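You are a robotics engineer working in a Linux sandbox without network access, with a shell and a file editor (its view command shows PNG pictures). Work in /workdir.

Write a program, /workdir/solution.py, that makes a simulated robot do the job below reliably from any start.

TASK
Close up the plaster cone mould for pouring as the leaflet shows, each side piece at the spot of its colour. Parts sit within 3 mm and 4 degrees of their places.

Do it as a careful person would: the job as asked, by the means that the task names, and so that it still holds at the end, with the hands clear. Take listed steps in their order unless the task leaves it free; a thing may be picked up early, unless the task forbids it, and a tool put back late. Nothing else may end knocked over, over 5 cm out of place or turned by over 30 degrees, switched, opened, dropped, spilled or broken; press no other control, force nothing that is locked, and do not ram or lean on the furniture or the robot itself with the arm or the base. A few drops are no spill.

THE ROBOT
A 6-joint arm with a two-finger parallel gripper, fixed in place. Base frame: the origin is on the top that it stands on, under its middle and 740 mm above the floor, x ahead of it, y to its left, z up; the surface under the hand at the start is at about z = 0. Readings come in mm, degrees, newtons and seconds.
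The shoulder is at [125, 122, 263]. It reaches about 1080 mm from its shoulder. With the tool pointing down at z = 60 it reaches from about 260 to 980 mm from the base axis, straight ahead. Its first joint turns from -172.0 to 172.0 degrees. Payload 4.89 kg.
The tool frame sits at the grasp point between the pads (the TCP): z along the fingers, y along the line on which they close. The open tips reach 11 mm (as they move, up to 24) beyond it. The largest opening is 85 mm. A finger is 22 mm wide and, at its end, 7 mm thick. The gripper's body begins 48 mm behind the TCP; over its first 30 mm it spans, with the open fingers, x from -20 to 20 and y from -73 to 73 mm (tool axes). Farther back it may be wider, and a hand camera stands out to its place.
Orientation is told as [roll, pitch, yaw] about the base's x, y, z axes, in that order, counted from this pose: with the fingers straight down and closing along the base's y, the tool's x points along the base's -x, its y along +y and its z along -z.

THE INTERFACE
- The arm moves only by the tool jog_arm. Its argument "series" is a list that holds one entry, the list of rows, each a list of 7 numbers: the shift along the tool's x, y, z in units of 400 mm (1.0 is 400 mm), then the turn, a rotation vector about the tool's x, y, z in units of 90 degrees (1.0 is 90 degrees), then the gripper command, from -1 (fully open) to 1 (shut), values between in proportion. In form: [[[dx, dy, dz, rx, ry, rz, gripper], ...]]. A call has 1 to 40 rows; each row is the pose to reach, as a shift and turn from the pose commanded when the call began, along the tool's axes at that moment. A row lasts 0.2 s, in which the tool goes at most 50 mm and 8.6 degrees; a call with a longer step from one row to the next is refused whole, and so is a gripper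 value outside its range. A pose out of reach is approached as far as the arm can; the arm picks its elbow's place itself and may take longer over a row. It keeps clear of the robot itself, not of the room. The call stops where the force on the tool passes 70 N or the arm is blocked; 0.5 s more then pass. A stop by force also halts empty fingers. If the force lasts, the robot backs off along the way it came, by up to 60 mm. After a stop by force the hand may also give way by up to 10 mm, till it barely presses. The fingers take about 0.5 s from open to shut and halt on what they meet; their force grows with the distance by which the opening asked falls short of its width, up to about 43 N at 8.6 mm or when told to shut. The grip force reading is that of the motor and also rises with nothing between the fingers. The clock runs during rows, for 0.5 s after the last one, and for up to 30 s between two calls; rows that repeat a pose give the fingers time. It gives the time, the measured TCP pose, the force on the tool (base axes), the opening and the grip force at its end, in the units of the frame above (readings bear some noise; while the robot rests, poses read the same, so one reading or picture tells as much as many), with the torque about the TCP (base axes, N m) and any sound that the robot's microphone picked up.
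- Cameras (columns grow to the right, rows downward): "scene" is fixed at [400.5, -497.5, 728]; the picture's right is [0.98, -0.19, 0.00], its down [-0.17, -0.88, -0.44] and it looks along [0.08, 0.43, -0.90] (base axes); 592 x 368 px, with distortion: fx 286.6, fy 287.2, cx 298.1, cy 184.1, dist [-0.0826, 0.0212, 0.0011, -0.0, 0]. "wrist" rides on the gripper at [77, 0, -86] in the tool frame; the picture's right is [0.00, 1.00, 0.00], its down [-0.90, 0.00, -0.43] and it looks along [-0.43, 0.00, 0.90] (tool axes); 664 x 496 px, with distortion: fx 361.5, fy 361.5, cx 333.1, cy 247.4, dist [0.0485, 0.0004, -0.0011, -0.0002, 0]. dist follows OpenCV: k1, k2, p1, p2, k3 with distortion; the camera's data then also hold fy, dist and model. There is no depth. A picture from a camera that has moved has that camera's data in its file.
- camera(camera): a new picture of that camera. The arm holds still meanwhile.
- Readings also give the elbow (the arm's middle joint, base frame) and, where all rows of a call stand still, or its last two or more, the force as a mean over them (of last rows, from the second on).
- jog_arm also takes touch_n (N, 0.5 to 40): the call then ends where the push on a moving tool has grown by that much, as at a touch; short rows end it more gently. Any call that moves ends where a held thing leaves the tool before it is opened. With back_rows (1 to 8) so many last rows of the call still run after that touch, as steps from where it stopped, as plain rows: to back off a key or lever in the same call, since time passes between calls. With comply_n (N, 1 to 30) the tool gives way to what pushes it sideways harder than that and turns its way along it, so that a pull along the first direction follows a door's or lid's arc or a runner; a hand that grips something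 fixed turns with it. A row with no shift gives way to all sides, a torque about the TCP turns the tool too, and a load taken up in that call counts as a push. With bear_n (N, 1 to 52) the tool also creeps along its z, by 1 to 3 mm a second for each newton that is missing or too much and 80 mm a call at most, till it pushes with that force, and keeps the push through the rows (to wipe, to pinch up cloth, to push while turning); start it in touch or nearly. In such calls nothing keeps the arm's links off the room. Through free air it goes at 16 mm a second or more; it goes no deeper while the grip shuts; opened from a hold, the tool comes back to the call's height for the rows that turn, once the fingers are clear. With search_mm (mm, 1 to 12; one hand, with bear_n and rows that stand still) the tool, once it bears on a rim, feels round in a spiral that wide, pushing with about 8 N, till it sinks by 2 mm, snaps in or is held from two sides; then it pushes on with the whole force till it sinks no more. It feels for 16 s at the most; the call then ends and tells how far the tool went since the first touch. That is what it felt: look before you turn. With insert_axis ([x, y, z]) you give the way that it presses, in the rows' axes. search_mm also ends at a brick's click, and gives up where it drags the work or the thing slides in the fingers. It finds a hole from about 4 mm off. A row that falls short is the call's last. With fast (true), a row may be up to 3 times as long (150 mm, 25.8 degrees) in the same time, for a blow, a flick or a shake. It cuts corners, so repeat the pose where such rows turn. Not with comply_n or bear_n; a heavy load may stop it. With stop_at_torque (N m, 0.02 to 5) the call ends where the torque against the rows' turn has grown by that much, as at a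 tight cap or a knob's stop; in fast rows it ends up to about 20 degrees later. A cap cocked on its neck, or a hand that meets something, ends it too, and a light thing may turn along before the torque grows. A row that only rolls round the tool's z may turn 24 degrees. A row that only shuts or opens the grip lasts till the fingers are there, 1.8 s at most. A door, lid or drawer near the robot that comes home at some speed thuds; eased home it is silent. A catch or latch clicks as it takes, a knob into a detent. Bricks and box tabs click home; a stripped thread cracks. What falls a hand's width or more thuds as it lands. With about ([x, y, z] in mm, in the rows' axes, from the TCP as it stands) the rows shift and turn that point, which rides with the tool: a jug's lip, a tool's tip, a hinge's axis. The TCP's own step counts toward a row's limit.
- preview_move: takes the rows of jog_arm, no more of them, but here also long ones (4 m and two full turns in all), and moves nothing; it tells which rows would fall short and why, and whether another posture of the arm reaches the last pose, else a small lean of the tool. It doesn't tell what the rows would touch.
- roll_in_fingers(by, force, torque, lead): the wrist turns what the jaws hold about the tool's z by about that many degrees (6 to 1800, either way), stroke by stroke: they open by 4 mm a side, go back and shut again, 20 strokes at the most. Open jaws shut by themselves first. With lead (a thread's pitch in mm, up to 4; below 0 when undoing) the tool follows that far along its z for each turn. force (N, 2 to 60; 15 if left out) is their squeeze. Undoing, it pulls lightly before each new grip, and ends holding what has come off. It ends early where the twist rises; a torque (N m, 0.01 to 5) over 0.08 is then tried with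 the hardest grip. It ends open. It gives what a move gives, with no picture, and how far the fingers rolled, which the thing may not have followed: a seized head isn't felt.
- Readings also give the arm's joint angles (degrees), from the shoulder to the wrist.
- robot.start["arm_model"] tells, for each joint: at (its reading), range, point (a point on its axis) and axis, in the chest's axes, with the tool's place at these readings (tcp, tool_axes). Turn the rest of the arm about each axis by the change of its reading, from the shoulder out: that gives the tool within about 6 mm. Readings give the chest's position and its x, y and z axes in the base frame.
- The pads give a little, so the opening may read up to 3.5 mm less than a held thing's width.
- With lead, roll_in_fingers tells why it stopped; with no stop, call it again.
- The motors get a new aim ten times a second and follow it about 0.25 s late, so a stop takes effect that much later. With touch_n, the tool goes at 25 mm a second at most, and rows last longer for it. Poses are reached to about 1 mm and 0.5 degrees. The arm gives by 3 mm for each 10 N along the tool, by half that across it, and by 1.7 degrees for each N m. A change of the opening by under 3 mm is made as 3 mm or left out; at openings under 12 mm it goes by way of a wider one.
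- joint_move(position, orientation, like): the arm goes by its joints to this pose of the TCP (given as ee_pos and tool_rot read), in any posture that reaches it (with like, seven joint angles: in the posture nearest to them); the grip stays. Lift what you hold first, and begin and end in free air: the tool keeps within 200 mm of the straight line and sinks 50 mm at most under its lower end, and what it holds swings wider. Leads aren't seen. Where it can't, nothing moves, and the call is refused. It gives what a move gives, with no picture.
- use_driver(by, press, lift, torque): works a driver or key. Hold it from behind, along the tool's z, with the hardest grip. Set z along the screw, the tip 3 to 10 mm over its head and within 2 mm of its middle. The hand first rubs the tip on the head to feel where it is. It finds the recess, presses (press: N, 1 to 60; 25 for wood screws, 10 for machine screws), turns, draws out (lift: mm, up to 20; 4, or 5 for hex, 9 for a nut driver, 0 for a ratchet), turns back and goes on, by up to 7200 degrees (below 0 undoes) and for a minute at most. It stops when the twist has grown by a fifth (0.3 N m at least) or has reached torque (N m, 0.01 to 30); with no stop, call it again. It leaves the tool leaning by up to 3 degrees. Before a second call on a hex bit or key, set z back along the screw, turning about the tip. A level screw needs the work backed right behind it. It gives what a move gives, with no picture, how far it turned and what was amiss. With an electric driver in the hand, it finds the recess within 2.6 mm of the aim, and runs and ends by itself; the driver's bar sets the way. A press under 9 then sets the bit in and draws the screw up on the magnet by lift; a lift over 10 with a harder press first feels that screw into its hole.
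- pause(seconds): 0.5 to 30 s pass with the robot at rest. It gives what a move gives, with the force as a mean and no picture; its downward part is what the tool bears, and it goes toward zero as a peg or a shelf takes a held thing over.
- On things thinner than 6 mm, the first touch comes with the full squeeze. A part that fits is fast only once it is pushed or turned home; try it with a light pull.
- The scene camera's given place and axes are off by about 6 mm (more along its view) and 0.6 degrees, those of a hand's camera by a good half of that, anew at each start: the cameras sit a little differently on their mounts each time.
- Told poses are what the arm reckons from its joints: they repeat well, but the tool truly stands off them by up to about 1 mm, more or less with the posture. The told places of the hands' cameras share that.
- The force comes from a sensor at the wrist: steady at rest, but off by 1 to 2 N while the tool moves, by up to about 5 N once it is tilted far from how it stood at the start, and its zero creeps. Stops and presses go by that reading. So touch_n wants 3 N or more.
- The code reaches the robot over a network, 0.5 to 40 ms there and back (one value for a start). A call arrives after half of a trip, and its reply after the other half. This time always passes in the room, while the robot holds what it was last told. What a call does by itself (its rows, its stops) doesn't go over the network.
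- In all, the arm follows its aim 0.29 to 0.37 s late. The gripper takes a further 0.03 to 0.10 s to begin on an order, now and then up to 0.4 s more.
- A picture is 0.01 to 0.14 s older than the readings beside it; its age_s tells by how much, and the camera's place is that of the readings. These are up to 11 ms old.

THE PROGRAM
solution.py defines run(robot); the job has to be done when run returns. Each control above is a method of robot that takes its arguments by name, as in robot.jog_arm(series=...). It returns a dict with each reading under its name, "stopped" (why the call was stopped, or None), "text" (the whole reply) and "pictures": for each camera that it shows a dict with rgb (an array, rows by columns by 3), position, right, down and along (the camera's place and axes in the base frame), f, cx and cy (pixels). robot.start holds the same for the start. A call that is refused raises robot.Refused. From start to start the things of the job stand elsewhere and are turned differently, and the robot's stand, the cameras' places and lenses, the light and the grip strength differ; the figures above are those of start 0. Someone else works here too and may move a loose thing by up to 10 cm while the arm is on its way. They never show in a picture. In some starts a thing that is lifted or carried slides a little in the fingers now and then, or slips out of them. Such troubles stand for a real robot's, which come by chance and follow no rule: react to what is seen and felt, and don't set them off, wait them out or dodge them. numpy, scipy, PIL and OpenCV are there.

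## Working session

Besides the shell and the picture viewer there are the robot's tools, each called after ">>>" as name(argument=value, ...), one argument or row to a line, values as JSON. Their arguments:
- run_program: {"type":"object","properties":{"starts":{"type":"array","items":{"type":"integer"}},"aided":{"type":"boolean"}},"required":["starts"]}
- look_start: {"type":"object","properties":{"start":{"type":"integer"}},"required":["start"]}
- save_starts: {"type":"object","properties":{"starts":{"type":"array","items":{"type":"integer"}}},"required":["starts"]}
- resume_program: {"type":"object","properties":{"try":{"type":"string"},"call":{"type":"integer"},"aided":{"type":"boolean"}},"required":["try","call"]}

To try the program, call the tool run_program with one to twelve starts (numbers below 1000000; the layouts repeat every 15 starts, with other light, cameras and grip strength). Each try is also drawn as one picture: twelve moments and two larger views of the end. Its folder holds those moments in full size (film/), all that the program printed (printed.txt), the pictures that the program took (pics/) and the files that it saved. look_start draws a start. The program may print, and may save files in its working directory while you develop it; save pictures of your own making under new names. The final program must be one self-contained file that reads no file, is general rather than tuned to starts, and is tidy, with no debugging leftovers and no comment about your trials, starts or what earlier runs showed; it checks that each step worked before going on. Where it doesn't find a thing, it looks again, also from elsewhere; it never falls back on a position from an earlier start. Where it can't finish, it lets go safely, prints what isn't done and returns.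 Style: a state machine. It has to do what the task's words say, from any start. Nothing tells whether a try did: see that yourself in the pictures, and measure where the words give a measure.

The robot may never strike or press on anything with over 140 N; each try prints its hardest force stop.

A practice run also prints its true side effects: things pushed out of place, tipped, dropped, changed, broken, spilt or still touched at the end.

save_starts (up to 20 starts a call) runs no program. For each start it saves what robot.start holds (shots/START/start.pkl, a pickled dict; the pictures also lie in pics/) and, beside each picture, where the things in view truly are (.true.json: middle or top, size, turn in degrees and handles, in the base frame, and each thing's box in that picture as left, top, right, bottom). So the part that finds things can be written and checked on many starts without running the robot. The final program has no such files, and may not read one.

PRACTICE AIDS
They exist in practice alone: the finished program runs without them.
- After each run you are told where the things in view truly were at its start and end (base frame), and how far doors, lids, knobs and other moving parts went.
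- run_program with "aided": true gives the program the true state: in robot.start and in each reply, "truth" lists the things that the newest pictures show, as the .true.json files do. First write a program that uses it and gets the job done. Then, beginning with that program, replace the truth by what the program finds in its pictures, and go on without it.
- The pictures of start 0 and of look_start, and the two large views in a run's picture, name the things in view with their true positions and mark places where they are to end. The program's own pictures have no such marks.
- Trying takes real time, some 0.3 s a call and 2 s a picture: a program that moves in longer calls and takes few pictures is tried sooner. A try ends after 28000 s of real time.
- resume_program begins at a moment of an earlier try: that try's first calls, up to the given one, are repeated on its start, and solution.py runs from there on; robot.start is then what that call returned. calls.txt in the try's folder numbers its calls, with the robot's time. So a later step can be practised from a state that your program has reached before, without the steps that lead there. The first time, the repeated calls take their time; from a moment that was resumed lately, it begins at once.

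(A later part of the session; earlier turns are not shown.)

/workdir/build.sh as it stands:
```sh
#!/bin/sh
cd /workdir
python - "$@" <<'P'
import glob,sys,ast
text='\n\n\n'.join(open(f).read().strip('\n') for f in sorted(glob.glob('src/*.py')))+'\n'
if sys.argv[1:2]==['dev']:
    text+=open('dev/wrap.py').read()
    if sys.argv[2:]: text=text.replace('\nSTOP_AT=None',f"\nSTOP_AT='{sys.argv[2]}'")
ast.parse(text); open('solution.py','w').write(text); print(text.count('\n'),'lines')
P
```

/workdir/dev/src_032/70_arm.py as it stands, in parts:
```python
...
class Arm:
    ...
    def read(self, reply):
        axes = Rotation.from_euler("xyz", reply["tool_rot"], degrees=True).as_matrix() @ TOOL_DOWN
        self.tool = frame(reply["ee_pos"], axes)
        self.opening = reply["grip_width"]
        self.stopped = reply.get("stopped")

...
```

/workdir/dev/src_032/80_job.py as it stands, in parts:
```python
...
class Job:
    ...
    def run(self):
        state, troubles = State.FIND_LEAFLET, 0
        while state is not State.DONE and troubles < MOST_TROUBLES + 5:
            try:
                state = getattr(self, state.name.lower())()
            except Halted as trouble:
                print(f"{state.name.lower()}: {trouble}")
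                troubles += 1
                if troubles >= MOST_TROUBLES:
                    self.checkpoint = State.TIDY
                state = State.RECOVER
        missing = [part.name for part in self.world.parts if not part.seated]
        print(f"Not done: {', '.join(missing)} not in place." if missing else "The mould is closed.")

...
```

```bash
cd /workdir && cat src/55_fit.py src/60_world.py
```

```text
# ---------------------------------------------------------------- fitting shapes to pictures

ON_TABLE = (30, 30, 0.6, 0.15, 0.15, 30)            # how free a pose is: mm along, degrees about x, y, z
LOOSE = (6, 6, 6, 8, 8, 8)
STEADY = (2, 2, 0.5, 0.1, 0.1, 1)
SETTLED = (1.5, 1.5, 0.3, 0.5, 0.5, 2)
MOUNT_PLAY = (4, 4, 4, 0.5, 0.5, 0.5)
NEAR, FAR = (4, 3, 2, 2), (10, 8, 6, 4, 3, 2, 2)    # how far a fit reaches for edges, round by round, in pixels
Match = collections.namedtuple("Match", "score share pose")


def fit(mesh, pose, views, play, reaches, others=(), calibrate=False):
    """Moves a mesh from pose till its edges lie on those in the views, and returns the new pose.
    With calibrate, the camera's mount is fitted along with it."""
    camera = views[0].camera
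    stiffness = np.diag(1 / np.array(play + (MOUNT_PLAY if calibrate else (1e-4,) * 6)) ** 2)
    off_mount = inverse(camera.told_mount) @ camera.mount
    moved = np.r_[np.zeros(6), off_mount[:3, 3], rotvec_of(off_mount)] * calibrate
    for reach in reaches:
        pivot = carry(pose, mesh.middle)
        rows, offsets, weights = [], [], []
        for view in views:
            outline = Outline(view, mesh, pose, others)
            if len(outline.edges) < 5:
                continue
            offset, strength = view.edges_across(outline.pixels, outline.normals, reach)
            local = carry(inverse(view.pose), outline.points)
            across = outline.normals * camera.focal / local[:, 2:]
            pull = np.c_[across, -(across * local[:, :2]).sum(axis=1) / local[:, 2]]
            pull_base = pull @ view.pose[:3, :3].T
            rows.append(np.c_[pull_base, np.radians(np.cross(outline.points - pivot, pull_base)),
                              -pull, -np.radians(np.cross(local, pull))])
            offsets.append(offset)
            weights.append(outline.weights[:, None] / 4 * strength ** 2 / (strength ** 2 + 8 ** 2))
        if not rows:
            break
        rows, offsets, weights = map(np.vstack, (rows, offsets, weights))
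        step = np.zeros(12)
        for width in np.geomspace(0.6, 0.2, 8) * reach:
            errors = offsets - (rows @ step)[:, None]
            trust = weights / (1 + (errors / width) ** 2) ** 2
            chosen = trust.argmax(axis=1)[:, None]
            trust, target = (np.take_along_axis(a, chosen, 1)[:, 0] for a in (trust, offsets))
            step = np.linalg.solve(rows.T @ (rows * trust[:, None]) + stiffness,
                                   rows.T @ (trust * target) - stiffness @ moved)
        moved += step
        pose = frame(pivot + step[:3], turn(step[3:6])) @ frame(-pivot) @ pose
        if calibrate:
            camera.mount = camera.mount @ frame(step[6:9], turn(step[9:]))
    return pose


def match(mesh, pose, view, others=()):
    """Scores a pose by the part of its expected edges that the view does show, less where a colour
    is amiss. share tells how much of the mesh is in sight."""
    outline = Outline(view, mesh, pose, others)
    if len(outline.edges) < 10:
        return Match(0.0, 0.0, pose)
    offset, strength = view.edges_across(outline.pixels, outline.normals, 2)
    found = (strength ** 2 / (strength ** 2 + 4 ** 2) * (np.abs(offset) < 1)).max(axis=1)
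    points, tones = mesh.visible_patches(carry(inverse(pose), view.eye))
    shown = view.shows(carry(pose, points), others)
    points, tones = carry(pose, points[shown]), tones[shown]
    fits = view.tones[(tones, *view.index(points))]
    colours = [fits[tones == tone].mean() for tone in set(tones) - set(NEUTRAL_TONES) if (tones == tone).sum() > 12]
    unseen = 0.85 if set(mesh.face_tones) - set(NEUTRAL_TONES) else 1.0
    colouring = min(1.0, 0.3 + 2 * np.mean(colours)) if colours else unseen
    return Match(np.average(found, weights=outline.weights) * colouring, outline.share, pose)


def stands_on_table(pose):
    return tilt_of(pose) < 2.5 and abs(pose[2, 3]) < 4


def levelled(mesh, pose):
    """The nearest pose upright on the table."""
    axes = rotation_onto(pose[:3, 2], Z) @ pose[:3, :3]
    return frame((carry(pose, mesh.middle) - axes @ mesh.middle) * (1, 1, 0), axes)


def unspun(pose):
    """The pose of a round thing, spun about its own z till its x lies level."""
    z = pose[:3, 2]
    x = unit(np.cross(Z, z)) if 3 < tilt_of(pose) < 177 else pose[:3, 0]
    return frame(pose[:3, 3], np.array([x, np.cross(z, x), z]).T)


def refit(mesh, pose, views, reaches, others=(), play=None):
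    """Fits a thing to some views and scores it by all of them. Unless its play is given, a thing
    that stands on the table is held to it."""
    if not views:
        return Match(0.0, 0.0, pose)
    if play is None and stands_on_table(pose):
        pose, play = levelled(mesh, pose), ON_TABLE
    pose = fit(mesh, pose, views, play or LOOSE, reaches, others)
    scores, shares = np.array([match(mesh, pose, view, others)[:2] for view in views]).T
    return Match(scores @ shares / max(shares.sum(), 1e-9), shares.max(), pose)


def best_shift(mesh, poses, view):
    """Of poses that differ by small shifts alone, the one whose edges and tones the view bears
    out best, with its score."""
    pose = poses[len(poses) // 2]
    eye = carry(inverse(pose), view.eye)
    edges, weights = mesh.visible_edges(eye, 130)
    points = carry(pose, mesh.points[edges])
    along = view.project(points + mesh.tangents[edges] @ pose[:3, :3].T) - view.project(points)
    ways = np.round(np.arctan2(along[:, 0], -along[:, 1]) / math.pi * EDGE_WAYS).astype(int) % EDGE_WAYS
    weights = weights * length(along)
    samples = [(points, ways, 2 * weights / weights.sum())]
    patches, tones = mesh.visible_patches(eye)
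    for tone in set(tones):
        points = carry(pose, thinned(patches[tones == tone], 10))
        samples.append((points, np.full(len(points), EDGE_WAYS + tone), np.full(len(points), 0.05)))
    points, signs, weights = map(np.concatenate, zip(*samples))
    shifts = poses[:, None, :3, 3] - pose[:3, 3]
    scores = view.signs[(signs, *view.index(points + shifts))] @ weights / weights.sum()
    return scores.max(), poses[scores.argmax()]


# ---------------------------------------------------------------- what is known of the table

CLEAR, FOUND, DOUBTFUL = 0.68, 0.55, 0.42           # scores: a match needs no rival; it holds; it fails
SEEN_IN_HAND, DOUBTFUL_CLOSE_UP = 0.62, 0.33
WORK_AREA = (0, -330, 0)                            # where the search begins: in front of the leaflet


class Relief:
    """The heights of things over the table, on a grid."""
    CELL, HALF = 3.0, 1200

    def __init__(self, things):
        heights = np.zeros((round(2 * self.HALF / self.CELL),) * 2, np.float32)
        for thing in things:
            points = carry(thing.pose, thing.mesh.surface)
            np.maximum.at(heights, self.index(points), points[:, 2])
        self.heights = cv2.morphologyEx(heights, cv2.MORPH_CLOSE, np.ones((3, 3)))
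        self.narrowed = cv2.erode(self.heights, np.ones((3, 3)))

    def index(self, points):
        cells = np.clip(points[..., :2] + self.HALF, 0, 2 * self.HALF - self.CELL) / self.CELL
        return cells[..., 0].astype(int), cells[..., 1].astype(int)

    def widened(self):
        layers = [self.heights]
        for k in range(30):
            shape = cv2.MORPH_RECT if k % 2 else cv2.MORPH_CROSS
            layers.append(cv2.dilate(layers[-1], cv2.getStructuringElement(shape, (3, 3))))
        return np.array(layers)

    def highest(self, points, within):
        """The greatest height within a distance of each point."""
        layer = np.minimum(np.round(np.divide(within, self.CELL)), len(self.widened) - 1).astype(int)
        return self.widened[(layer, *self.index(points))]

    def rested(self, mesh, axes, middles):
        """The poses in which a mesh, so turned, comes to rest with its middle over these places."""
        points = np.vstack([thinned(mesh.corners, 40), thinned(mesh.surface, 40)]) @ axes.T
        poses = np.repeat(frame(axes=axes)[None], len(middles), axis=0)
        poses[:, :2, 3] = (middles - axes @ mesh.middle)[:, :2]
        under = self.narrowed[self.index(points + poses[:, None, :3, 3])] - points[:, 2]
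        poses[:, 2, 3] = np.maximum(under.max(axis=1), -(mesh.corners @ axes[2]).min())
        return poses


class World:
    """The things with their poses; finds them in views and tells distances to them."""

    def __init__(self):
        self.stand = Thing("robot's stand", stand_mesh(), 360, {}, spacing=5)
        self.stand.put(frame())
        self.leaflet = Thing("leaflet", leaflet_mesh(), 360, {}, leaflet_grips(), spacing=4)
        self.foot = Thing("foot", foot_mesh(), 360, {WHITE: 8000, PALE: 5000}, lookalikes=[90, 180, 270])
        self.parts = mould_parts()
        self.hoop = self.parts[5]
        self.clutter = [Thing("block", block_mesh(), 90, {BROWN: 2000}),
                        *(Thing("plaster cone", cast_mesh(), 0, {WHITE: 800, PALE: 800}) for _ in range(2))]
        self.things = [self.stand, self.leaflet, self.foot, *self.parts, *self.clutter]
        self.footings = [np.zeros(2)]

    @property
    def mould(self):
        return [self.foot] + [part for part in self.parts if part.seated]

    def besides(self, *excepted):
        return [t for t in self.things if t.pose is not None and t not in excepted]

    def screens(self, thing):
        """The things that may hide this one."""
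        return [t for t in self.besides(*(self.mould if thing is self.foot else [thing])) if t.sure]

    def shape_of(self, thing):
        """The mesh by which a thing is known in pictures: the foot's includes the parts on it."""
        return mould_mesh(*self.mould) if thing is self.foot else thing.mesh

    def measure(self, thing, views, reaches=FAR, play=None, guess=None):
        """The match of a thing to some views, fitted from its known pose or from a guess."""
        return refit(self.shape_of(thing), thing.pose if guess is None else guess, views, reaches,
                     self.screens(thing), play)

    def put(self, thing, pose):
        if thing is self.foot:
            for part in self.mould[1:]:
                part.put(pose @ (part.seat if thing.pose is None else inverse(thing.pose) @ part.pose))
        thing.put(pose)

    def clearance(self, balls, things):
        """The least gap between balls (x, y, z, radius) and things, up to 40."""
        gap = 40.0
        for thing in things:
            near = balls[length(balls[:, :3] - thing.middle) < thing.mesh.radius + balls[:, 3] + gap]
            if len(near):
                distances = thing.mesh.tree.query(carry(inverse(thing.pose), near[:, :3]),
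                                                  distance_upper_bound=near[:, 3].max() + max(gap, 0))[0]
                gap = min(gap, (distances - near[:, 3]).min())
        return gap

    def outside(self):
        """A function that tells how far points lie outside the part of the table on which things
        have been seen to stand."""
        sides = ConvexHull(self.footings, qhull_options="QJ").equations
        return lambda points: (points[..., :2] @ sides[:, :2].T + sides[:, 2]).max(axis=-1)

    def is_over_bare_table(self, thing, pose):
        return Relief(self.besides(thing)).highest(carry(pose, thing.mesh.surface), 3).max() == 0

    def error_of(self, part):
        """How far a part is from its place in the mould, in mm and in degrees."""
        off = inverse(self.foot.pose @ part.seat) @ part.pose
        yaw = (bearing(off[:3, 0]) + part.period / 2) % part.period - part.period / 2 if part.period else 0
        return np.array([length(carry(off, part.mesh.middle) - part.mesh.middle), math.hypot(yaw, tilt_of(off))])

    def seeds(self, thing, view):
        """The pixels in the middle of those patches of a thing's tones that nothing else explains."""
        for tone, least in thing.cues.items():
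            mask = view.tones[tone].copy()
            for other in self.screens(thing) if tone in NEUTRAL_TONES else [self.leaflet] * self.leaflet.sure:
                mask &= cv2.dilate(view.silhouette(other.mesh, other.pose).astype(np.uint8), np.ones((5, 5))) == 0
            closed = cv2.morphologyEx(mask.astype(np.uint8), cv2.MORPH_CLOSE, np.ones((3, 3)))
            for patches in (closed, cv2.morphologyEx(closed, cv2.MORPH_OPEN, np.ones((6, 6)))):
                _, _, stats, middles = cv2.connectedComponentsWithStats(patches)
                for area, pixel in zip(stats[1:, cv2.CC_STAT_AREA], middles[1:]):
                    scale = view.pixel_size(view.on_level(pixel, thing.mesh.middle[2]))
                    if scale < 2.2 and least < area * scale ** 2 < 5 * thing.mesh.radius ** 2:
                        yield pixel

    def search(self, thing, view, effort, hints=()):
        """The best match for a thing in a view. It is sought in its seat, then round the hinted points
        and its seeds: the greater the effort, in the more attitudes and round the fewer of them."""
        if hints and thing in self.parts and self.foot.sure:
            seated = self.measure(thing, [view], FAR[2:], SETTLED, self.foot.pose @ thing.seat)
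            if seated.score > CLEAR and seated.share > 0.25:
                return seated
        others, mesh = self.screens(thing), self.shape_of(thing)
        relief = Relief([t for t in others if t in self.mould or effort and t not in (self.stand, self.leaflet)])
        offsets = disc_grid(min(mesh.radius, 50), 3.5)
        pixels, trials, hinted = [], [], list(map(view.project, hints))
        for pixel in sorted((*self.seeds(thing, view), *hinted), key=lambda p: sum(length(p - h) for h in hinted)):
            if all(length(pixel - other) > 8 + effort * mesh.radius / 5 for other in pixels):
                pixels.append(pixel)
        for pixel in pixels[:(40, 5, 2)[effort]]:
            for axes in thing.attitudes(effort):
                middle = view.on_level(pixel, mesh.middle[2])
                middle = view.on_level(pixel, carry(relief.rested(mesh, axes, middle[None])[0], mesh.middle)[2])
                trials.append(best_shift(mesh, relief.rested(mesh, axes, middle + offsets), view))
        trials.sort(key=lambda trial: -trial[0])
        matches = [refit(mesh, pose, [view], (6, 5, 4, 3, 2, 2), others) for _, pose in trials[:(5, 10, 25)[effort]]]
        best = max((m for m in matches if m.share > 0.75), key=lambda m: m.score, default=Match(0, 0, None))
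        if best.score < DOUBTFUL - 0.1:
            return best
        best = self.best_turn(thing, best, [view])
        return self.best_lean(thing, best, view) if hints and best.score < CLEAR else best

    def best_lean(self, thing, seen, view):
        """A match, or a much better one in which the thing leans a little to some side."""
        top = frame(carry(seen.pose, thing.mesh.middle) + Z * thing.mesh.radius / 2)
        guesses = (top @ frame(axes=turn(heading(side) * 14)) @ inverse(top) @ seen.pose for side in range(0, 360, 45))
        leaning = max((self.measure(thing, [view], FAR, LOOSE, guess) for guess in guesses), key=lambda m: m.score)
        return leaning if leaning.score > seen.score + 0.15 and leaning.share > 0.75 else seen

    def best_turn(self, thing, seen, views):
        """The best of a match and those of its quarter turns that have much the same outline."""
        guesses = [seen.pose @ frame(axes=turn(Z * yaw)) for yaw in thing.lookalikes]
        return max([seen] + [self.measure(thing, views, NEAR, None, guess) for guess in guesses], key=lambda m: m.score)

    def find(self, thing, view, effort=0, hints=()):
        """Searches a view and notes the thing's pose if it is there."""
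        best = self.search(thing, view, effort, hints)
        if best.score > FOUND:
            self.put(thing, best.pose)
            if stands_on_table(best.pose):
                self.footings.append(thing.middle[:2])
        return best.score > FOUND

    def find_leaflet(self, views):
        """Lays the leaflet's board over the white in the views, from coarse to fine, and fits its edges."""
        board = np.array([(x, -96.5 + 150.5 * t, 4 + 261 * t)
                          for x in np.linspace(-200, 200, 9) for t in np.linspace(0.04, 0.96, 6)])
        front, mesh, camera = unit([0, -261, 150.5]), self.leaflet.mesh, views[0].camera

        def best_place(yaw, places):
            axes, cover = turn(Z * yaw), 0
            points = places[:, None] + board @ axes.T
            for view in views:
                towards = view.eye - points
                areas = np.maximum(towards @ axes @ front, 0) / length(towards) ** 3
                cover = cover + (view.paper[view.index(points)] * areas).sum(axis=1)
            return cover.max(), yaw, tuple(places[cover.argmax()])

        trials = [best_place(yaw, disc_grid(900, 35)) for yaw in range(0, 360, 8)]
        for most, spin, step in ((6, 3, 12), (3, 1, 4)):
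            trials = [max(best_place(yaw + k * spin, place + disc_grid(4 * step, step)) for k in range(-2, 3))
                      for _, yaw, place in sorted(trials)[-most:]]
        _, yaw, place = max(trials)
        mount = camera.mount
        pose = fit(mesh, frame(place, turn(Z * yaw)), views, ON_TABLE, (20, 16, 12, *FAR), calibrate=True)
        seen = refit(mesh, pose, views, NEAR)
        if seen.score < DOUBTFUL or seen.share < 0.3:
            camera.mount = mount
            return False
        self.leaflet.put(seen.pose)
        return True

    def review(self, view, *excepted):
        """Checks the things that a view shows well, and looks for those that aren't where they were.
        Tells whether any has moved."""
        moved = False
        for thing in self.besides(self.stand, self.leaflet, *self.mould[1:], *excepted):
            before = thing.middle
            seen = match(self.shape_of(thing), thing.pose, view, self.screens(thing))
            if seen.share < 0.7 or view.pixel_size(before) > 1.8 or thing.sure and seen.score > FOUND:
                continue
            seen = self.measure(thing, [view])
            if seen.score > FOUND:
                self.put(thing, seen.pose)
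            elif seen.score < DOUBTFUL:
                thing.sure = False
                self.find(thing, view)
            moved |= length(thing.middle - before) > 8
        return moved
```

```bash
cd /workdir && cat src/70_arm.py src/78_scout.py
```

```text
# ---------------------------------------------------------------- the arm

UPPER_ARM, FOREARM, SIDE_STEP, WRIST_LINK, HAND_LENGTH = 425.0, 392.0, 134.0, 100.0, 242.0
HOUSING_OFFSET, HOUSING_RADIUS = 145.0, 70.0
MAST = np.array([-80.0, -168.0, 0.0])
POSTURE_LIMITS = np.array([(-108, 122), (150, 1000), (-200, 800), (-40, 70), (-55, 55), (-168, 168)]).T
TOOL_DOWN = np.diag([-1.0, 1.0, -1.0])


class Halted(Exception):
    """A step could not be carried through."""


def straight(start, goal, spacing=8.0):
    """Poses on the straight line between two poses, without the first."""
    shift, spin = goal[:3, 3] - start[:3, 3], rotvec_of(goal @ inverse(start))
    n = math.ceil(max(length(shift) / spacing, length(spin) / spacing * 3, 1))
    return [frame(start[:3, 3] + shift * k / n, turn(spin * k / n) @ start[:3, :3]) for k in range(1, n + 1)]


class Arm:
    """Kinematics and moves. A posture is the swing of the first joint, the wrist's reach and
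    height from the shoulder, and the hand's pitch, sideways tilt and roll."""

    def __init__(self, robot):
        self.robot = robot
        self.shoulder = np.add(robot.start["chest position"], robot.start["arm_model"]["point"][0])
        self.read(robot.start)
        self.asked_opening = FULL_OPENING
        self.camera = Camera(robot.start["pictures"]["wrist"], self.tool)

    def read(self, reply):
        axes = Rotation.from_euler("xyz", reply["tool_rot"], degrees=True).as_matrix() @ TOOL_DOWN
        self.tool = frame(reply["ee_pos"], axes)
        self.opening = reply["grip_width"]
        self.stopped = reply.get("stopped")

    def look(self):
        picture = self.robot.camera(camera="wrist")["pictures"]["wrist"]
        return View(self.camera, picture, self.tool[:3, 3], self.opening)

    def wait(self):
        self.read(self.robot.pause(seconds=0.5))

    def posture_of(self, tool):
        x, _, z = tool[:3, :3].T
        wrist = tool[:3, 3] - HAND_LENGTH * z - self.shoulder
        swing = bearing(wrist) - math.degrees(math.asin(SIDE_STEP / max(math.hypot(*wrist[:2]), SIDE_STEP)))
        out, left = heading(swing), heading(swing + 90)
        pitch = math.atan2(z @ out, -z[2])
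        link = out * math.cos(pitch) + Z * math.sin(pitch)
        angles = pitch, math.asin(max(-1, min(1, z @ left))), math.atan2(tool[:3, 1] @ link, -link @ x)
        return np.array([swing, wrist @ out, wrist[2], *np.degrees(angles)])

    def tool_at(self, posture):
        swing, reach, height, pitch, tilt, roll = posture
        axes = turn(Z * swing) @ turn(-Y * pitch) @ turn(X * tilt) @ TOOL_DOWN @ turn(Z * roll)
        wrist = self.shoulder + heading(swing) * reach + heading(swing + 90) * SIDE_STEP + Z * height
        return frame(wrist + HAND_LENGTH * axes[:, 2], axes)

    @staticmethod
    def joints_at(posture):
        """The elbow and the forearm's end, from the shoulder, in the plane of the swing."""
        _, reach, height, pitch = posture[:4]
        wrist = np.array([reach, 0, height]) - WRIST_LINK * heading(pitch)[[0, 2, 1]]
        span = length(wrist)
        rise = math.acos(min(1, (UPPER_ARM ** 2 + span ** 2 - FOREARM ** 2) / (2 * UPPER_ARM * span)))
        return turn(-Y * math.degrees(rise)) @ wrist * UPPER_ARM / span, wrist

    def leeway(self, tool):
        """By about how many mm a pose is within the arm's reach and clear of the robot's body and mast."""
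        posture = self.posture_of(tool)
        swing, reach, height, pitch = posture[:4]
        elbow, wrist = self.joints_at(posture)
        mast = turn(-Z * swing) @ (MAST - self.shoulder)
        return min(length(wrist) - 200, 808 - length(wrist),
                   2 * (np.diff([POSTURE_LIMITS[0], posture, POSTURE_LIMITS[1]], axis=0)).min(),
                   wrist[0] - np.interp(wrist[2], (-100, 0, 80, 200), (180, 170, 140, 85)),
                   max(height - 350, reach - 240 + 1.3 * pitch),
                   max(2 * (swing + 105.5), reach - 395),
                   max(mast[0], math.hypot(max(elbow[0] - mast[0], 0), min(mast[1] - 24, 0)) - 104))

    def reaches(self, tool):
        return self.leeway(tool) > 0

    def links(self, tool):
        """Balls (x, y, z, radius) that cover the arm; the first is the shoulder's housing."""
        posture = self.posture_of(tool)
        elbow, wrist = self.joints_at(posture)
        parts = np.arange(1, 9)[:, None] / 8
        middles = np.vstack([Y * HOUSING_OFFSET, wrist + Y * 30, wrist + Y * SIDE_STEP,
                             elbow * parts + Y * 138, wrist + (elbow - wrist) * parts])
        return np.c_[carry(frame(self.shoulder, turn(Z * posture[0])), middles),
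                     [HOUSING_RADIUS, 62, 62] + [60] * 8 + [52] * 8]

    def stretched(self, tool):
        """The same pose, but with the arm reaching well out."""
        return self.tool_at(np.maximum(self.posture_of(tool), (-180, 500, -999, -180, -180, -180)))

    def swept(self, start, goal):
        """Poses between two poses, even in posture, without the first."""
        first, last = self.posture_of(start), self.posture_of(goal)
        change = np.abs(last - first)
        way = math.radians(change[0]) * (max(first[1], last[1]) + 150) + change[1] + change[2]
        n = math.ceil(max(way / 8, (change[0] + change[3:].sum()) / 2, 1))
        return [self.tool_at(first + (last - first) * k / n) for k in range(1, n + 1)]

    def run_along(self, path, pace, rest=0, **options):
        """Runs along closely spaced poses, by pace mm a row at most, and rests for some rows at
        the end. Tells whether it got there; if not, stopped tells why."""
        path = list(path)
        while path:
            path[:1] = straight(self.tool, path[0], min(pace / 2, 8))
            here, rows, last, ahead = inverse(self.tool), [], np.zeros(6), np.zeros(6)
            while path and len(rows) < 38 - rest and length(ahead[3:]) < 150:
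                aim = path.pop(0)
                row = np.r_[carry(here, aim[:3, 3]), rotvec_of(here @ aim)]
                if length((row - last)[:3]) > pace or length((row - last)[3:]) > min(8.3, pace / 3 + 2):
                    rows, last = rows + [ahead], ahead
                ahead = row
            rows += [ahead] * (1 if path else 1 + rest)
            grip = 1 - 2 * self.asked_opening / FULL_OPENING
            series = [[*(row[:3] / 400).tolist(), *(row[3:] / 90).tolist(), grip] for row in rows]
            try:
                self.read(self.robot.jog_arm(series=[series], **options))
            except self.robot.Refused as refusal:
                self.stopped = f"a move was refused: {refusal}"
            if length((aim - self.tool)[:3, 3]) > 8 or length(rotvec_of(aim @ inverse(self.tool))) > 4:
                self.stopped = self.stopped or "the arm fell short of its goal"
            if self.stopped:
                return False
        return True

    def follow(self, path, pace=40.0, **options):
        if not self.run_along(path, pace, **options):
            raise Halted(self.stopped)

    def go(self, goal, pace=40.0):
        self.follow(straight(self.tool, goal, min(pace / 2, 8)), pace)

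    def feel(self, goal, touch, pace=4.0):
        """Goes straight towards goal till it touches something; tells whether it got there."""
        return self.run_along(straight(self.tool, goal, pace / 2), pace, touch_n=touch)

    def settle(self, goal, within=0.3):
        """Goes to goal, and again while the joints' friction leaves it aside of it."""
        for _ in range(4):
            self.go(goal, 12)
            if length((goal - self.tool)[:2, 3]) < within:
                break

    def set_fingers(self, opening):
        self.asked_opening = float(np.clip(opening, 0, FULL_OPENING))
        self.run_along([self.tool], 10, rest=2)


# ---------------------------------------------------------------- looking for things

class Scout:
    """Takes the camera over the table to find things."""

    def __init__(self, pilot):
        self.pilot, self.arm, self.world = pilot, pilot.arm, pilot.world
        cells = self.arm.shoulder * (1, 1, 0) + disc_grid(1000, 50)
        self.cells = cells[(cells[:, 0] > -250) & (Relief([self.world.stand]).highest(cells, 65) == 0)]
        self.covered = np.zeros(len(self.cells), bool)

    def look_round(self, swing, tilt):
        """Views to all sides from high over the table, with the hand tilted sideways."""
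        arm, views = self.arm, []
        arm.go(shifted(arm.tool, Z * max(0, 430 - arm.tool[2, 3])))
        for roll in (-90, 0, 90, 165):
            arm.follow(arm.swept(arm.tool, arm.tool_at([swing, 520, 480, 0, tilt, roll])))
            views.append(arm.look())
        return views

    def look_at_leaflet(self):
        """A view of the whole leaflet from its front, taken without swinging the shoulder past it."""
        arm, camera, leaflet = self.arm, self.arm.camera, self.world.leaflet
        corners, front = carry(leaflet.pose, leaflet.mesh.corners), leaflet.pose[:3, :3] @ unit([0, -1, 1])

        def fault(tool):
            lens = tool @ camera.mount
            local = carry(inverse(lens), corners)
            pixels = local[:, :2] / np.maximum(local[:, 2:], 1) * camera.focal + camera.centre
            spread = np.abs(pixels / camera.size / (0.5, 0.42) - 1).max()
            return (max(spread, 0.8) + angle_between(lens[:3, 3] - leaflet.middle, front) / 150
                    + length(lens[:3, 3] - leaflet.middle) / 3000)

        arm.go(shifted(arm.tool, Z * max(0, 430 - arm.tool[2, 3])))
        postures = itertools.product([arm.posture_of(arm.tool)[0]], (400, 520, 640), (440, 560), (-30, 0, 30),
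                                     (-40, -20, 0, 20, 40), range(-165, 166, 15))
        arm.follow(arm.swept(arm.tool, min(filter(arm.reaches, map(arm.tool_at, postures)), key=fault)))
        return arm.look()

    def search_in(self, view, wanted, effort):
        """Looks in a view for all that is missing, and harder for the wanted things."""
        world = self.world
        for thing in (world.foot, *world.parts, *world.clutter):
            if not thing.sure:
                world.find(thing, view)
        for thing in wanted:
            if not thing.sure and (effort or not thing.period):
                world.find(thing, view, 1)
        shown = [view.shows(self.cells + offset, [world.stand, world.leaflet])
                 for offset in (Z * 95, X * 35, X * -35, Y * 35, Y * -35)]
        self.covered |= np.all(shown, axis=0) & (length(self.cells - view.eye) < 680)

    def sweep(self, wanted, focus, effort=0):
        """Looks the table over, outwards from focus, till the wanted things and all that stands
        between them have been seen."""
        world, cells = self.world, self.cells
        remoteness = length((cells - focus) @ world.leaflet.pose[:3, :3] * (0.55, 1, 0))
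        from_leaflet = np.abs(carry(inverse(world.leaflet.pose), cells)[:, :2]) - (210, 96)
        passed = (from_leaflet < 40).all(axis=1) | (remoteness > 620)
        while True:
            left = ~self.covered & ~passed
            if all(thing.sure for thing in wanted):
                left &= (world.outside()(cells) < 70) | (from_leaflet < (150, 0)).all(axis=1)
            if not left.any():
                return all(thing.sure for thing in wanted)
            first = cells[np.where(left, remoteness, math.inf).argmin()]
            passed |= length(cells - first) < 75
            view = self.pilot.look_at(cells[left & (length(cells - first) < 260)].mean(axis=0), 450)
            if view:
                self.search_in(view, wanted, effort)

    def views_of(self, point, distance, sides, slope=65):
        """Views of a point from several sides, counted from the robot's."""
        outward = bearing(point - self.arm.shoulder)
        views = (self.pilot.look_at(point, distance, outward + side, slope) for side in sides)
        return (view for view in views if view)

    def confirm(self, thing):
        """Fixes the pose of a thing from three sides, and tells whether they all bear it out."""
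        seen = self.world.measure(thing, list(self.views_of(thing.middle, 260, (-100, 0, 100))))
        if seen.score > FOUND:
            self.world.put(thing, seen.pose)
        else:
            thing.lose()
        return thing.sure

    def update(self, *excepted):
        """Looks for the things that were seen to have left their places, and forgets those that
        have gone."""
        for thing in self.world.besides(*self.world.mould, *excepted):
            if not thing.sure:
                views = self.views_of(thing.place, 400, (0, 120), 75)
                if not any(self.world.find(thing, view, 0, [thing.place]) for view in views):
                    thing.lose()

    def hunt(self, thing):
        """Looks for a thing where it was last seen, from several sides, and then all over the table."""
        world = self.world
        if thing.place is not None:
            place = thing.place
            for k, view in enumerate(self.views_of(place, 380, (0, 100, -100, 180, 50), 75)):
                world.review(view, thing)
                for effort in range(2 if k < 2 else 3):
                    found = world.find(thing, view, effort, [place])
                    if found and (stands_on_table(thing.pose) or self.confirm(thing)):
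                        return True
                    self.arm.wait()
            thing.lose()
        for _ in range(2):
            self.covered[:] = False
            focus = carry(world.leaflet.pose, WORK_AREA) if thing.place is None else thing.place
            if self.sweep([thing], focus, 1) and self.confirm(thing):
                return True
        return False
```

```bash
cd /workdir && cat src/75_pilot.py
```

```text
# ---------------------------------------------------------------- planning the moves

CARRY_HEIGHT = 13                                   # a part is carried low, so that a slip does no harm
SAFE_GAPS = (16, 16, 4)                             # for the hand, the arm and the shoulder's housing
LEG = 14                                            # how many poses of a route are run between two looks
Move = collections.namedtuple("Move", "grip opening base target stages")


def hand_at(tool, opening):
    balls = hand_balls(round(min(opening, FULL_OPENING)))
    return np.c_[carry(tool, balls[:, :3]), balls[:, 3]]


def grip_depth(mesh, grip):
    """How far a thing reaches in between the fingers."""
    points = carry(inverse(grip.tool), mesh.surface)
    return tip_reach(grip.width) - points[np.abs(points[:, 0]) < 14, 2].min()


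class Pilot:
    """Plans and makes the moves of the empty hand, and chooses grips."""

    def __init__(self, arm, world):
        self.arm, self.world = arm, world

    def gaps(self, tool, opening, things):
        """The least gaps between things and the hand, the arm, and the shoulder's housing."""
        links, loose = self.arm.links(tool), [t for t in things if t is not self.world.stand]
        return np.array([self.world.clearance(hand_at(tool, opening), things),
                         self.world.clearance(links[1:], loose), self.world.clearance(links[:1], loose)])

    def gap(self, tool, opening, things):
        return self.gaps(tool, opening, things).min()

    def way_to(self, goal):
        """A path up, over and down to goal that is in reach and clear of all things, or None."""
        arm, things = self.arm, self.world.besides()
        opening = max(arm.opening, arm.asked_opening)
        least = np.min([SAFE_GAPS, *(self.gaps(pose, opening, things) - 2 for pose in (arm.tool, goal))], axis=0)
        for height in (170, 240, 320, 400):
            up, over = (shifted(pose, Z * max(0, height - pose[2, 3])) for pose in (arm.tool, goal))
            for via in ([], [arm.stretched(up), arm.stretched(over)]):
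                corners = [up, *via, over]
                across = [pose for a, b in zip(corners, corners[1:]) for pose in arm.swept(a, b)]
                path = straight(arm.tool, up) + across + straight(over, goal)
                if (all(map(arm.reaches, path[6::3]))
                        and all((self.gaps(pose, opening, things) >= least).all() for pose in path[::3])):
                    return path
        return None

    def travel(self, goal):
        path = self.way_to(goal)
        if path is None:
            raise Halted("there is no clear way")
        self.arm.follow(path)

    def look_at(self, target, distance, side=None, slope=70):
        """Takes a view of a point, looking towards the bearing side if it can; None if no place allows it."""
        arm, leaflet, poses = self.arm, self.world.leaflet, []
        now, to_leaflet = arm.posture_of(arm.tool), inverse(leaflet.pose)
        surroundings = carry(to_leaflet, target + disc_grid(70, 35))
        for azimuth, elevation in itertools.product(range(0, 360, 20), (85, 70, 57, 45, 35)):
            along = heading(azimuth) * math.cos(math.radians(elevation)) - Z * math.sin(math.radians(elevation))
            right, eye = heading(azimuth + 90), target - along * distance
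            tool = frame(eye, np.array([right, np.cross(along, right), along]).T) @ inverse(arm.camera.mount)
            if tool[2, 3] < 140 or not arm.reaches(tool):
                continue
            cost = abs(elevation - slope) + tilt_of(tool @ frame(axes=TOOL_DOWN)) / 4
            cost += np.abs(arm.posture_of(tool) - now)[[0, 5]].sum() / 15
            cost += 0 if side is None else abs(wrapped(azimuth - side)) / 2
            cost += 150 * leaflet.mesh.hides(carry(to_leaflet, eye), surroundings).mean()
            poses.append((cost, tool))
        free = (tool for _, tool in sorted(poses, key=lambda pose: pose[0])
                if (self.gaps(tool, FULL_OPENING, self.world.besides()) >= SAFE_GAPS).all())
        for path in filter(None, map(self.way_to, itertools.islice(free, 15))):
            arm.asked_opening = FULL_OPENING
            arm.run_along(path, 40)
            return arm.look()
        return None

    def strain(self, tool):
        """How awkward a pose is; infinite if it is out of reach."""
        if self.arm.leeway(tool) < 3:
            return math.inf
        return angle_between(tool[:3, 2], -Z) + max(0, abs(self.arm.posture_of(tool)[5]) - 145)

    def has_room(self, tool, grip, opening, near, far, margin):
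        """Whether the open hand can come to tool along its z, and shut there. It may pass closely
        by the things near, and keeps margin from the things far."""
        shut = hand_at(tool, grip.width)
        if (shut[:, 2] - shut[:, 3]).min() < 2:
            return False
        return all(self.arm.reaches(pose)
                   and self.gap(pose, opening, near) > 1 and self.gap(pose, opening, far) > margin
                   for pose in (backed(tool, back) for back in (0, 10, 22, 40, 70, 100)))

    def room_for_leaflet(self):
        """The least shift of the leaflet, back and then along, that takes it clear of the turning
        shoulder without touching other things: its poses on the way, none if it had best stay."""
        world, leaflet = self.world, self.world.leaflet
        ring = np.array([self.arm.shoulder + heading(swing + 90) * HOUSING_OFFSET
                         for swing in np.arange(*POSTURE_LIMITS[:, 0], 3)])
        low = leaflet.mesh.surface[leaflet.mesh.surface[:, 2] < 110][::4]

        def pinch(pose):
            return max(0, 12 + HOUSING_RADIUS - leaflet.mesh.tree.query(carry(inverse(pose), ring))[0].min())

        def is_free(pose):
            return world.clearance(np.c_[carry(pose, low), np.zeros(len(low))], world.besides(leaflet)) > 8

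        choices = [(10 * pinch(leaflet.pose) - 15, [])]
        for back, side in itertools.product(range(0, 51, 10), (1, -1)):
            corner = leaflet.pose @ frame(Y * back)
            poses = (corner @ frame(X * side * along) for along in range(10, 91, 10))
            choices += [(10 * pinch(pose) + length((pose - corner)[:3, 3]) + 2 * back, [corner, pose])
                        for pose in itertools.takewhile(is_free, poses)]
        return min(choices, key=lambda choice: choice[0])[1]

    def seat_goals(self, part):
        return [(self.world.foot, part.seat @ frame(axes=turn(Z * yaw)), part.stages)
                for yaw in range(0, 360, part.period or 15)]

    def parking_goals(self, part, underside):
        """Poses on that underside, on free places of the table near the part and the foot, in which
        the hand could take it again from about its top."""
        world, mesh = self.world, part.mesh
        places = part.middle * (1, 1, 0) + disc_grid(330, 22)
        relief, outside = Relief(world.besides(part)), world.outside()
        room = sum((relief.highest(places, within) == 0) * 1 for within in range(30, 91, 10))
        reach = length((places - self.arm.shoulder)[:, :2])
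        costs = (np.abs(length((places - part.middle)[:, :2]) - 70) + length(places - world.foot.middle) / 2 - 45 * room
                 + 4 * np.maximum(outside(places) + 45, 0) + 2 * np.maximum(np.abs(reach - 540) - 150, 0))
        costs[(room * 10 + 20 < mesh.radius - 10) | (length((places - part.middle)[:, :2]) < 45)] = math.inf
        goals, grips = [], thinned([grip for grip in part.grips if grip.tool[2, 2] < -0.6 and
                                    world.clearance(hand_at(part.pose @ grip.tool, grip.width + 18), [part]) > 1], 150)
        for _ in range(4):
            place = places[costs.argmin()]
            costs[length(places - place) < 80] = math.inf
            for yaw in range(0, 360, 20):
                axes = turn(Z * yaw) @ rotation_onto(underside, -Z)
                pose = frame((place - axes @ mesh.middle) * (1, 1, 0) - Z * (mesh.corners @ axes[2]).min(), axes)
                if any(self.has_room(pose @ grip.tool, grip, grip.width + 18, [], world.besides(part), 4)
                       for grip in grips):
                    goals.append((world.stand, pose, [Z * CARRY_HEIGHT]))
        return goals

    def choices(self, part):
        """What may be done for a part, the best first, as (part, goals, margin, spare): take it to its
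        place; park it more upright; park it as it lies; park a part that stands in the way."""
        undersides, down = sorted(part.undersides(1), key=lambda side: side[2]), -part.pose[2, :3]
        seats = [self.seat_goals(part)]
        yield from ((part, seats[0], margin, 18) for margin in (10, 3))
        parkings = [self.parking_goals(part, side) for side in undersides
                    if angle_between(side, -Z) < max(1, tilt_of(part.pose) - 30)]
        as_it_lies = [self.parking_goals(part, max(undersides, key=lambda side: side @ down))]
        for kinds, margin, spare in ((parkings, 10, 18), (parkings, 3, 18), (as_it_lies, 3, 18),
                                     (seats + parkings + as_it_lies, 1.5, 10)):
            yield from ((part, goals, margin, spare) for goals in kinds)
        for other in sorted(self.world.besides(part), key=lambda other: length(other.middle - part.middle)):
            if other in self.world.parts and not other.seated and length(other.middle - part.middle) < 170:
                yield other, self.parking_goals(other, -Z), 1.5, 12

    def moves(self, part, goals, margin, spare, uses):
        """The moves that take a part to one of the goals, the easiest first. The fingers open by
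        spare; uses counts how often each grip has been tried."""
        world, picks, pairs = self.world, [], []
        seating = any(base is world.foot for base, _, _ in goals)
        for grip in part.grips:
            if grip.seats or not seating:
                in_sight = carry(inverse(grip.tool), part.mesh.middle)[0]
                cost = grip.cost + self.strain(part.pose @ grip.tool) - 0.3 * in_sight + 12 * uses[id(grip)]
                if cost < math.inf:
                    picks.append((cost, grip))
        picks = (pick for pick in sorted(picks, key=lambda pick: pick[0])
                 if self.has_room(part.pose @ pick[1].tool, pick[1], pick[1].width + spare,
                                  [part], world.besides(part), margin))
        for cost, grip in itertools.islice(picks, 150):
            roll = self.arm.posture_of(part.pose @ grip.tool)[5]
            for base, target, stages in goals:
                tool = base.pose @ target @ grip.tool
                if tool[2, 2] < -0.15:
                    total = cost + self.strain(tool) + abs(self.arm.posture_of(tool)[5] - roll) / 20
                    if total < math.inf:
                        pairs.append((total, Move(grip, min(grip.width + spare, FULL_OPENING), base, target, stages)))
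        near = [t for t in world.mould if t is not part] if seating else []
        for _, move in sorted(pairs, key=lambda pair: pair[0])[:400]:
            tools = [move.base.pose @ shifted(move.target, stage) @ move.grip.tool for stage in (0, move.stages[0])]
            if all(self.has_room(tool, move.grip, move.grip.width + 12, near, world.besides(part, *near), margin)
                   for tool in tools):
                yield move


class Route:
    """The way of a held part to a move's first stage: round things rather than over them, as low
    as they allow, and away from the table's edge."""
    STEP = 14

    def __init__(self, pilot, part, hold, move):
        self.arm, self.world, self.mesh, self.hold = pilot.arm, pilot.world, part.mesh, hold
        self.start, self.goal = part.pose, move.base.pose @ shifted(move.target, move.stages[0])
        self.ends = carry(self.start, self.mesh.middle), carry(self.goal, self.mesh.middle)
        self.relief, self.outside = Relief(self.world.besides(part)), self.world.outside()
        body = np.vstack([thinned(self.mesh.corners, 80), thinned(self.mesh.surface, 120)])
        hand = hand_at(inverse(hold), move.grip.width)
        self.body = len(body)
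        self.points = np.vstack([body] + [hand[:, :3]] * 3) - self.mesh.middle
        self.widths, self.depths = (np.concatenate([np.zeros(len(body))] + [hand[:, 3] * part for part in parts])
                                    for parts in ((0.5, 0.85, 1), (1, 0.87, 0.53)))
        change = self.goal @ inverse(self.start)
        quaternion = Rotation.from_matrix(change[:3, :3]).as_quat()
        yaw = math.degrees(2 * math.atan2(quaternion[2], quaternion[3]))
        self.tipping = rotvec_of(turn(-Z * yaw) @ change[:3, :3])
        first, last = (self.arm.posture_of(pose @ inverse(hold)) for pose in (self.start, self.goal))
        by_joints = (last[0] - first[0]) - (last[5] - first[5])
        self.yaw = by_joints + wrapped(yaw - by_joints)

    def pose_over(self, place, margin):
        """The part's lowest safe pose over a place, and how high above the table that is."""
        gone, left = (length((place - end)[:2]) for end in self.ends)
        progress = min(1, max(0, (gone + 1e-3) / (gone + left + 1e-3) - 0.08) / 0.75)
        axes = turn(Z * self.yaw * progress) @ turn(self.tipping * progress) @ self.start[:3, :3]
        points = self.points @ axes.T + place * (1, 1, 0)
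        under = self.relief.highest(points, self.widths + min(margin, gone / 3, 3 + left / 3))
        z = (under + self.depths - points[:, 2]).max() + CARRY_HEIGHT
        return frame([*place[:2], z] - axes @ self.mesh.middle, axes), z + points[:self.body, 2].min()

    def passable(self, pose, margin):
        tool = pose @ inverse(self.hold)
        return (self.arm.leeway(tool) > margin
                and self.world.clearance(self.arm.links(tool), [self.world.leaflet]) > margin)

    def places(self):
        """The cheapest chain of grid places, searched from the goal back to the start."""
        start, goal = (end * (1, 1, 0) for end in self.ends)

        def place_of(cell):
            return goal + self.STEP * np.array([*cell, 0])

        @functools.lru_cache(maxsize=None)
        def height_at(cell):
            place = place_of(cell)
            if length(place - start) + length(place - goal) > length(goal - start) + 400:
                return None
            pose, height = self.pose_over(place, 14)
            return height if self.passable(pose, 2) else None

        queue, came_from = [(0, 0, (0, 0), (0, 0), 0)], {}
        while queue:
            _, cost, cell, before, height = heapq.heappop(queue)
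            if cell in came_from:
                continue
            came_from[cell] = before
            if length(place_of(cell) - start) < self.STEP * 1.2:
                chain = [start]
                while cell != (0, 0):
                    chain.append(place_of(cell))
                    cell = came_from[cell]
                return np.array(chain + [goal])
            for step in itertools.product((-1, 0, 1), repeat=2):
                ahead = cell[0] + step[0], cell[1] + step[1]
                if ahead not in came_from and (level := height_at(ahead)) is not None:
                    place = place_of(ahead)
                    rate = 1 + (level - CARRY_HEIGHT) / 12 + max(0, self.outside(place) + 25) / 20
                    total = cost + rate * self.STEP * math.hypot(*step) + 2 * abs(level - height)
                    heapq.heappush(queue, (total + length(place - start), total, ahead, cell, level))
        return None

    def poses(self):
        """Closely spaced poses along the way, or None if there is none."""
        chain = self.places()
        if chain is None:
            return None
        for _ in range(3):
            chain[1:-1] = (chain[:-2] + 2 * chain[1:-1] + chain[2:]) / 4
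        n = max(3, math.ceil((abs(self.yaw) + length(self.tipping)) / 3 / (len(chain) - 1)))
        places = [a + (b - a) * k / n for a, b in zip(chain, chain[1:]) for k in range(n)] + [chain[-1]]
        poses = [self.pose_over(place, 6)[0] for place in places]
        heights = np.array([carry(pose, self.mesh.middle)[2] for pose in poses])
        lifts = ndimage.maximum_filter1d(heights, 5) - heights
        corners = [self.start] + [shifted(pose, Z * lift) for pose, lift in zip(poses, lifts)] + [self.goal]
        way = [pose for a, b in zip(corners, corners[1:]) for pose in straight(a, b, 6)]
        return way if all(self.passable(pose, -5) for pose in way) else None
```

```bash
cd /workdir && python - <<'E'
import sys; sys.path.insert(0,'dev')
p='src/80_job.py'; s=open(p).read()
s=s.replace("            except Halted as trouble:\n","            except (Halted, ArithmeticError, ValueError) as trouble:\n")
open(p,'w').write(s)
E
./build.sh dev; sed -n 80,100p dev/wrap.py
```

```text
2045 lines
    Job.give_up=staticmethod(lambda r,f=Job.give_up:(L('GIVE UP',r),f(r))[1])
    if STOP_AT: setattr(Job,STOP_AT,lambda j:(L('   all:'),[L('      ',desc(t)) for t in W.things[1:]],State.DONE)[2])
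    try: job.run()
    except Exception as e: L(traceback.format_exc()); print('CRASH',repr(e))
    finally:
        L('END',f'cpu {time.process_time():.0f}'); pickle.dump(dict(shots=shots,start={k:robot.start[k] for k in ('ee_pos','tool_rot','pictures')}),open('shots.pkl','wb')); F.close()
```

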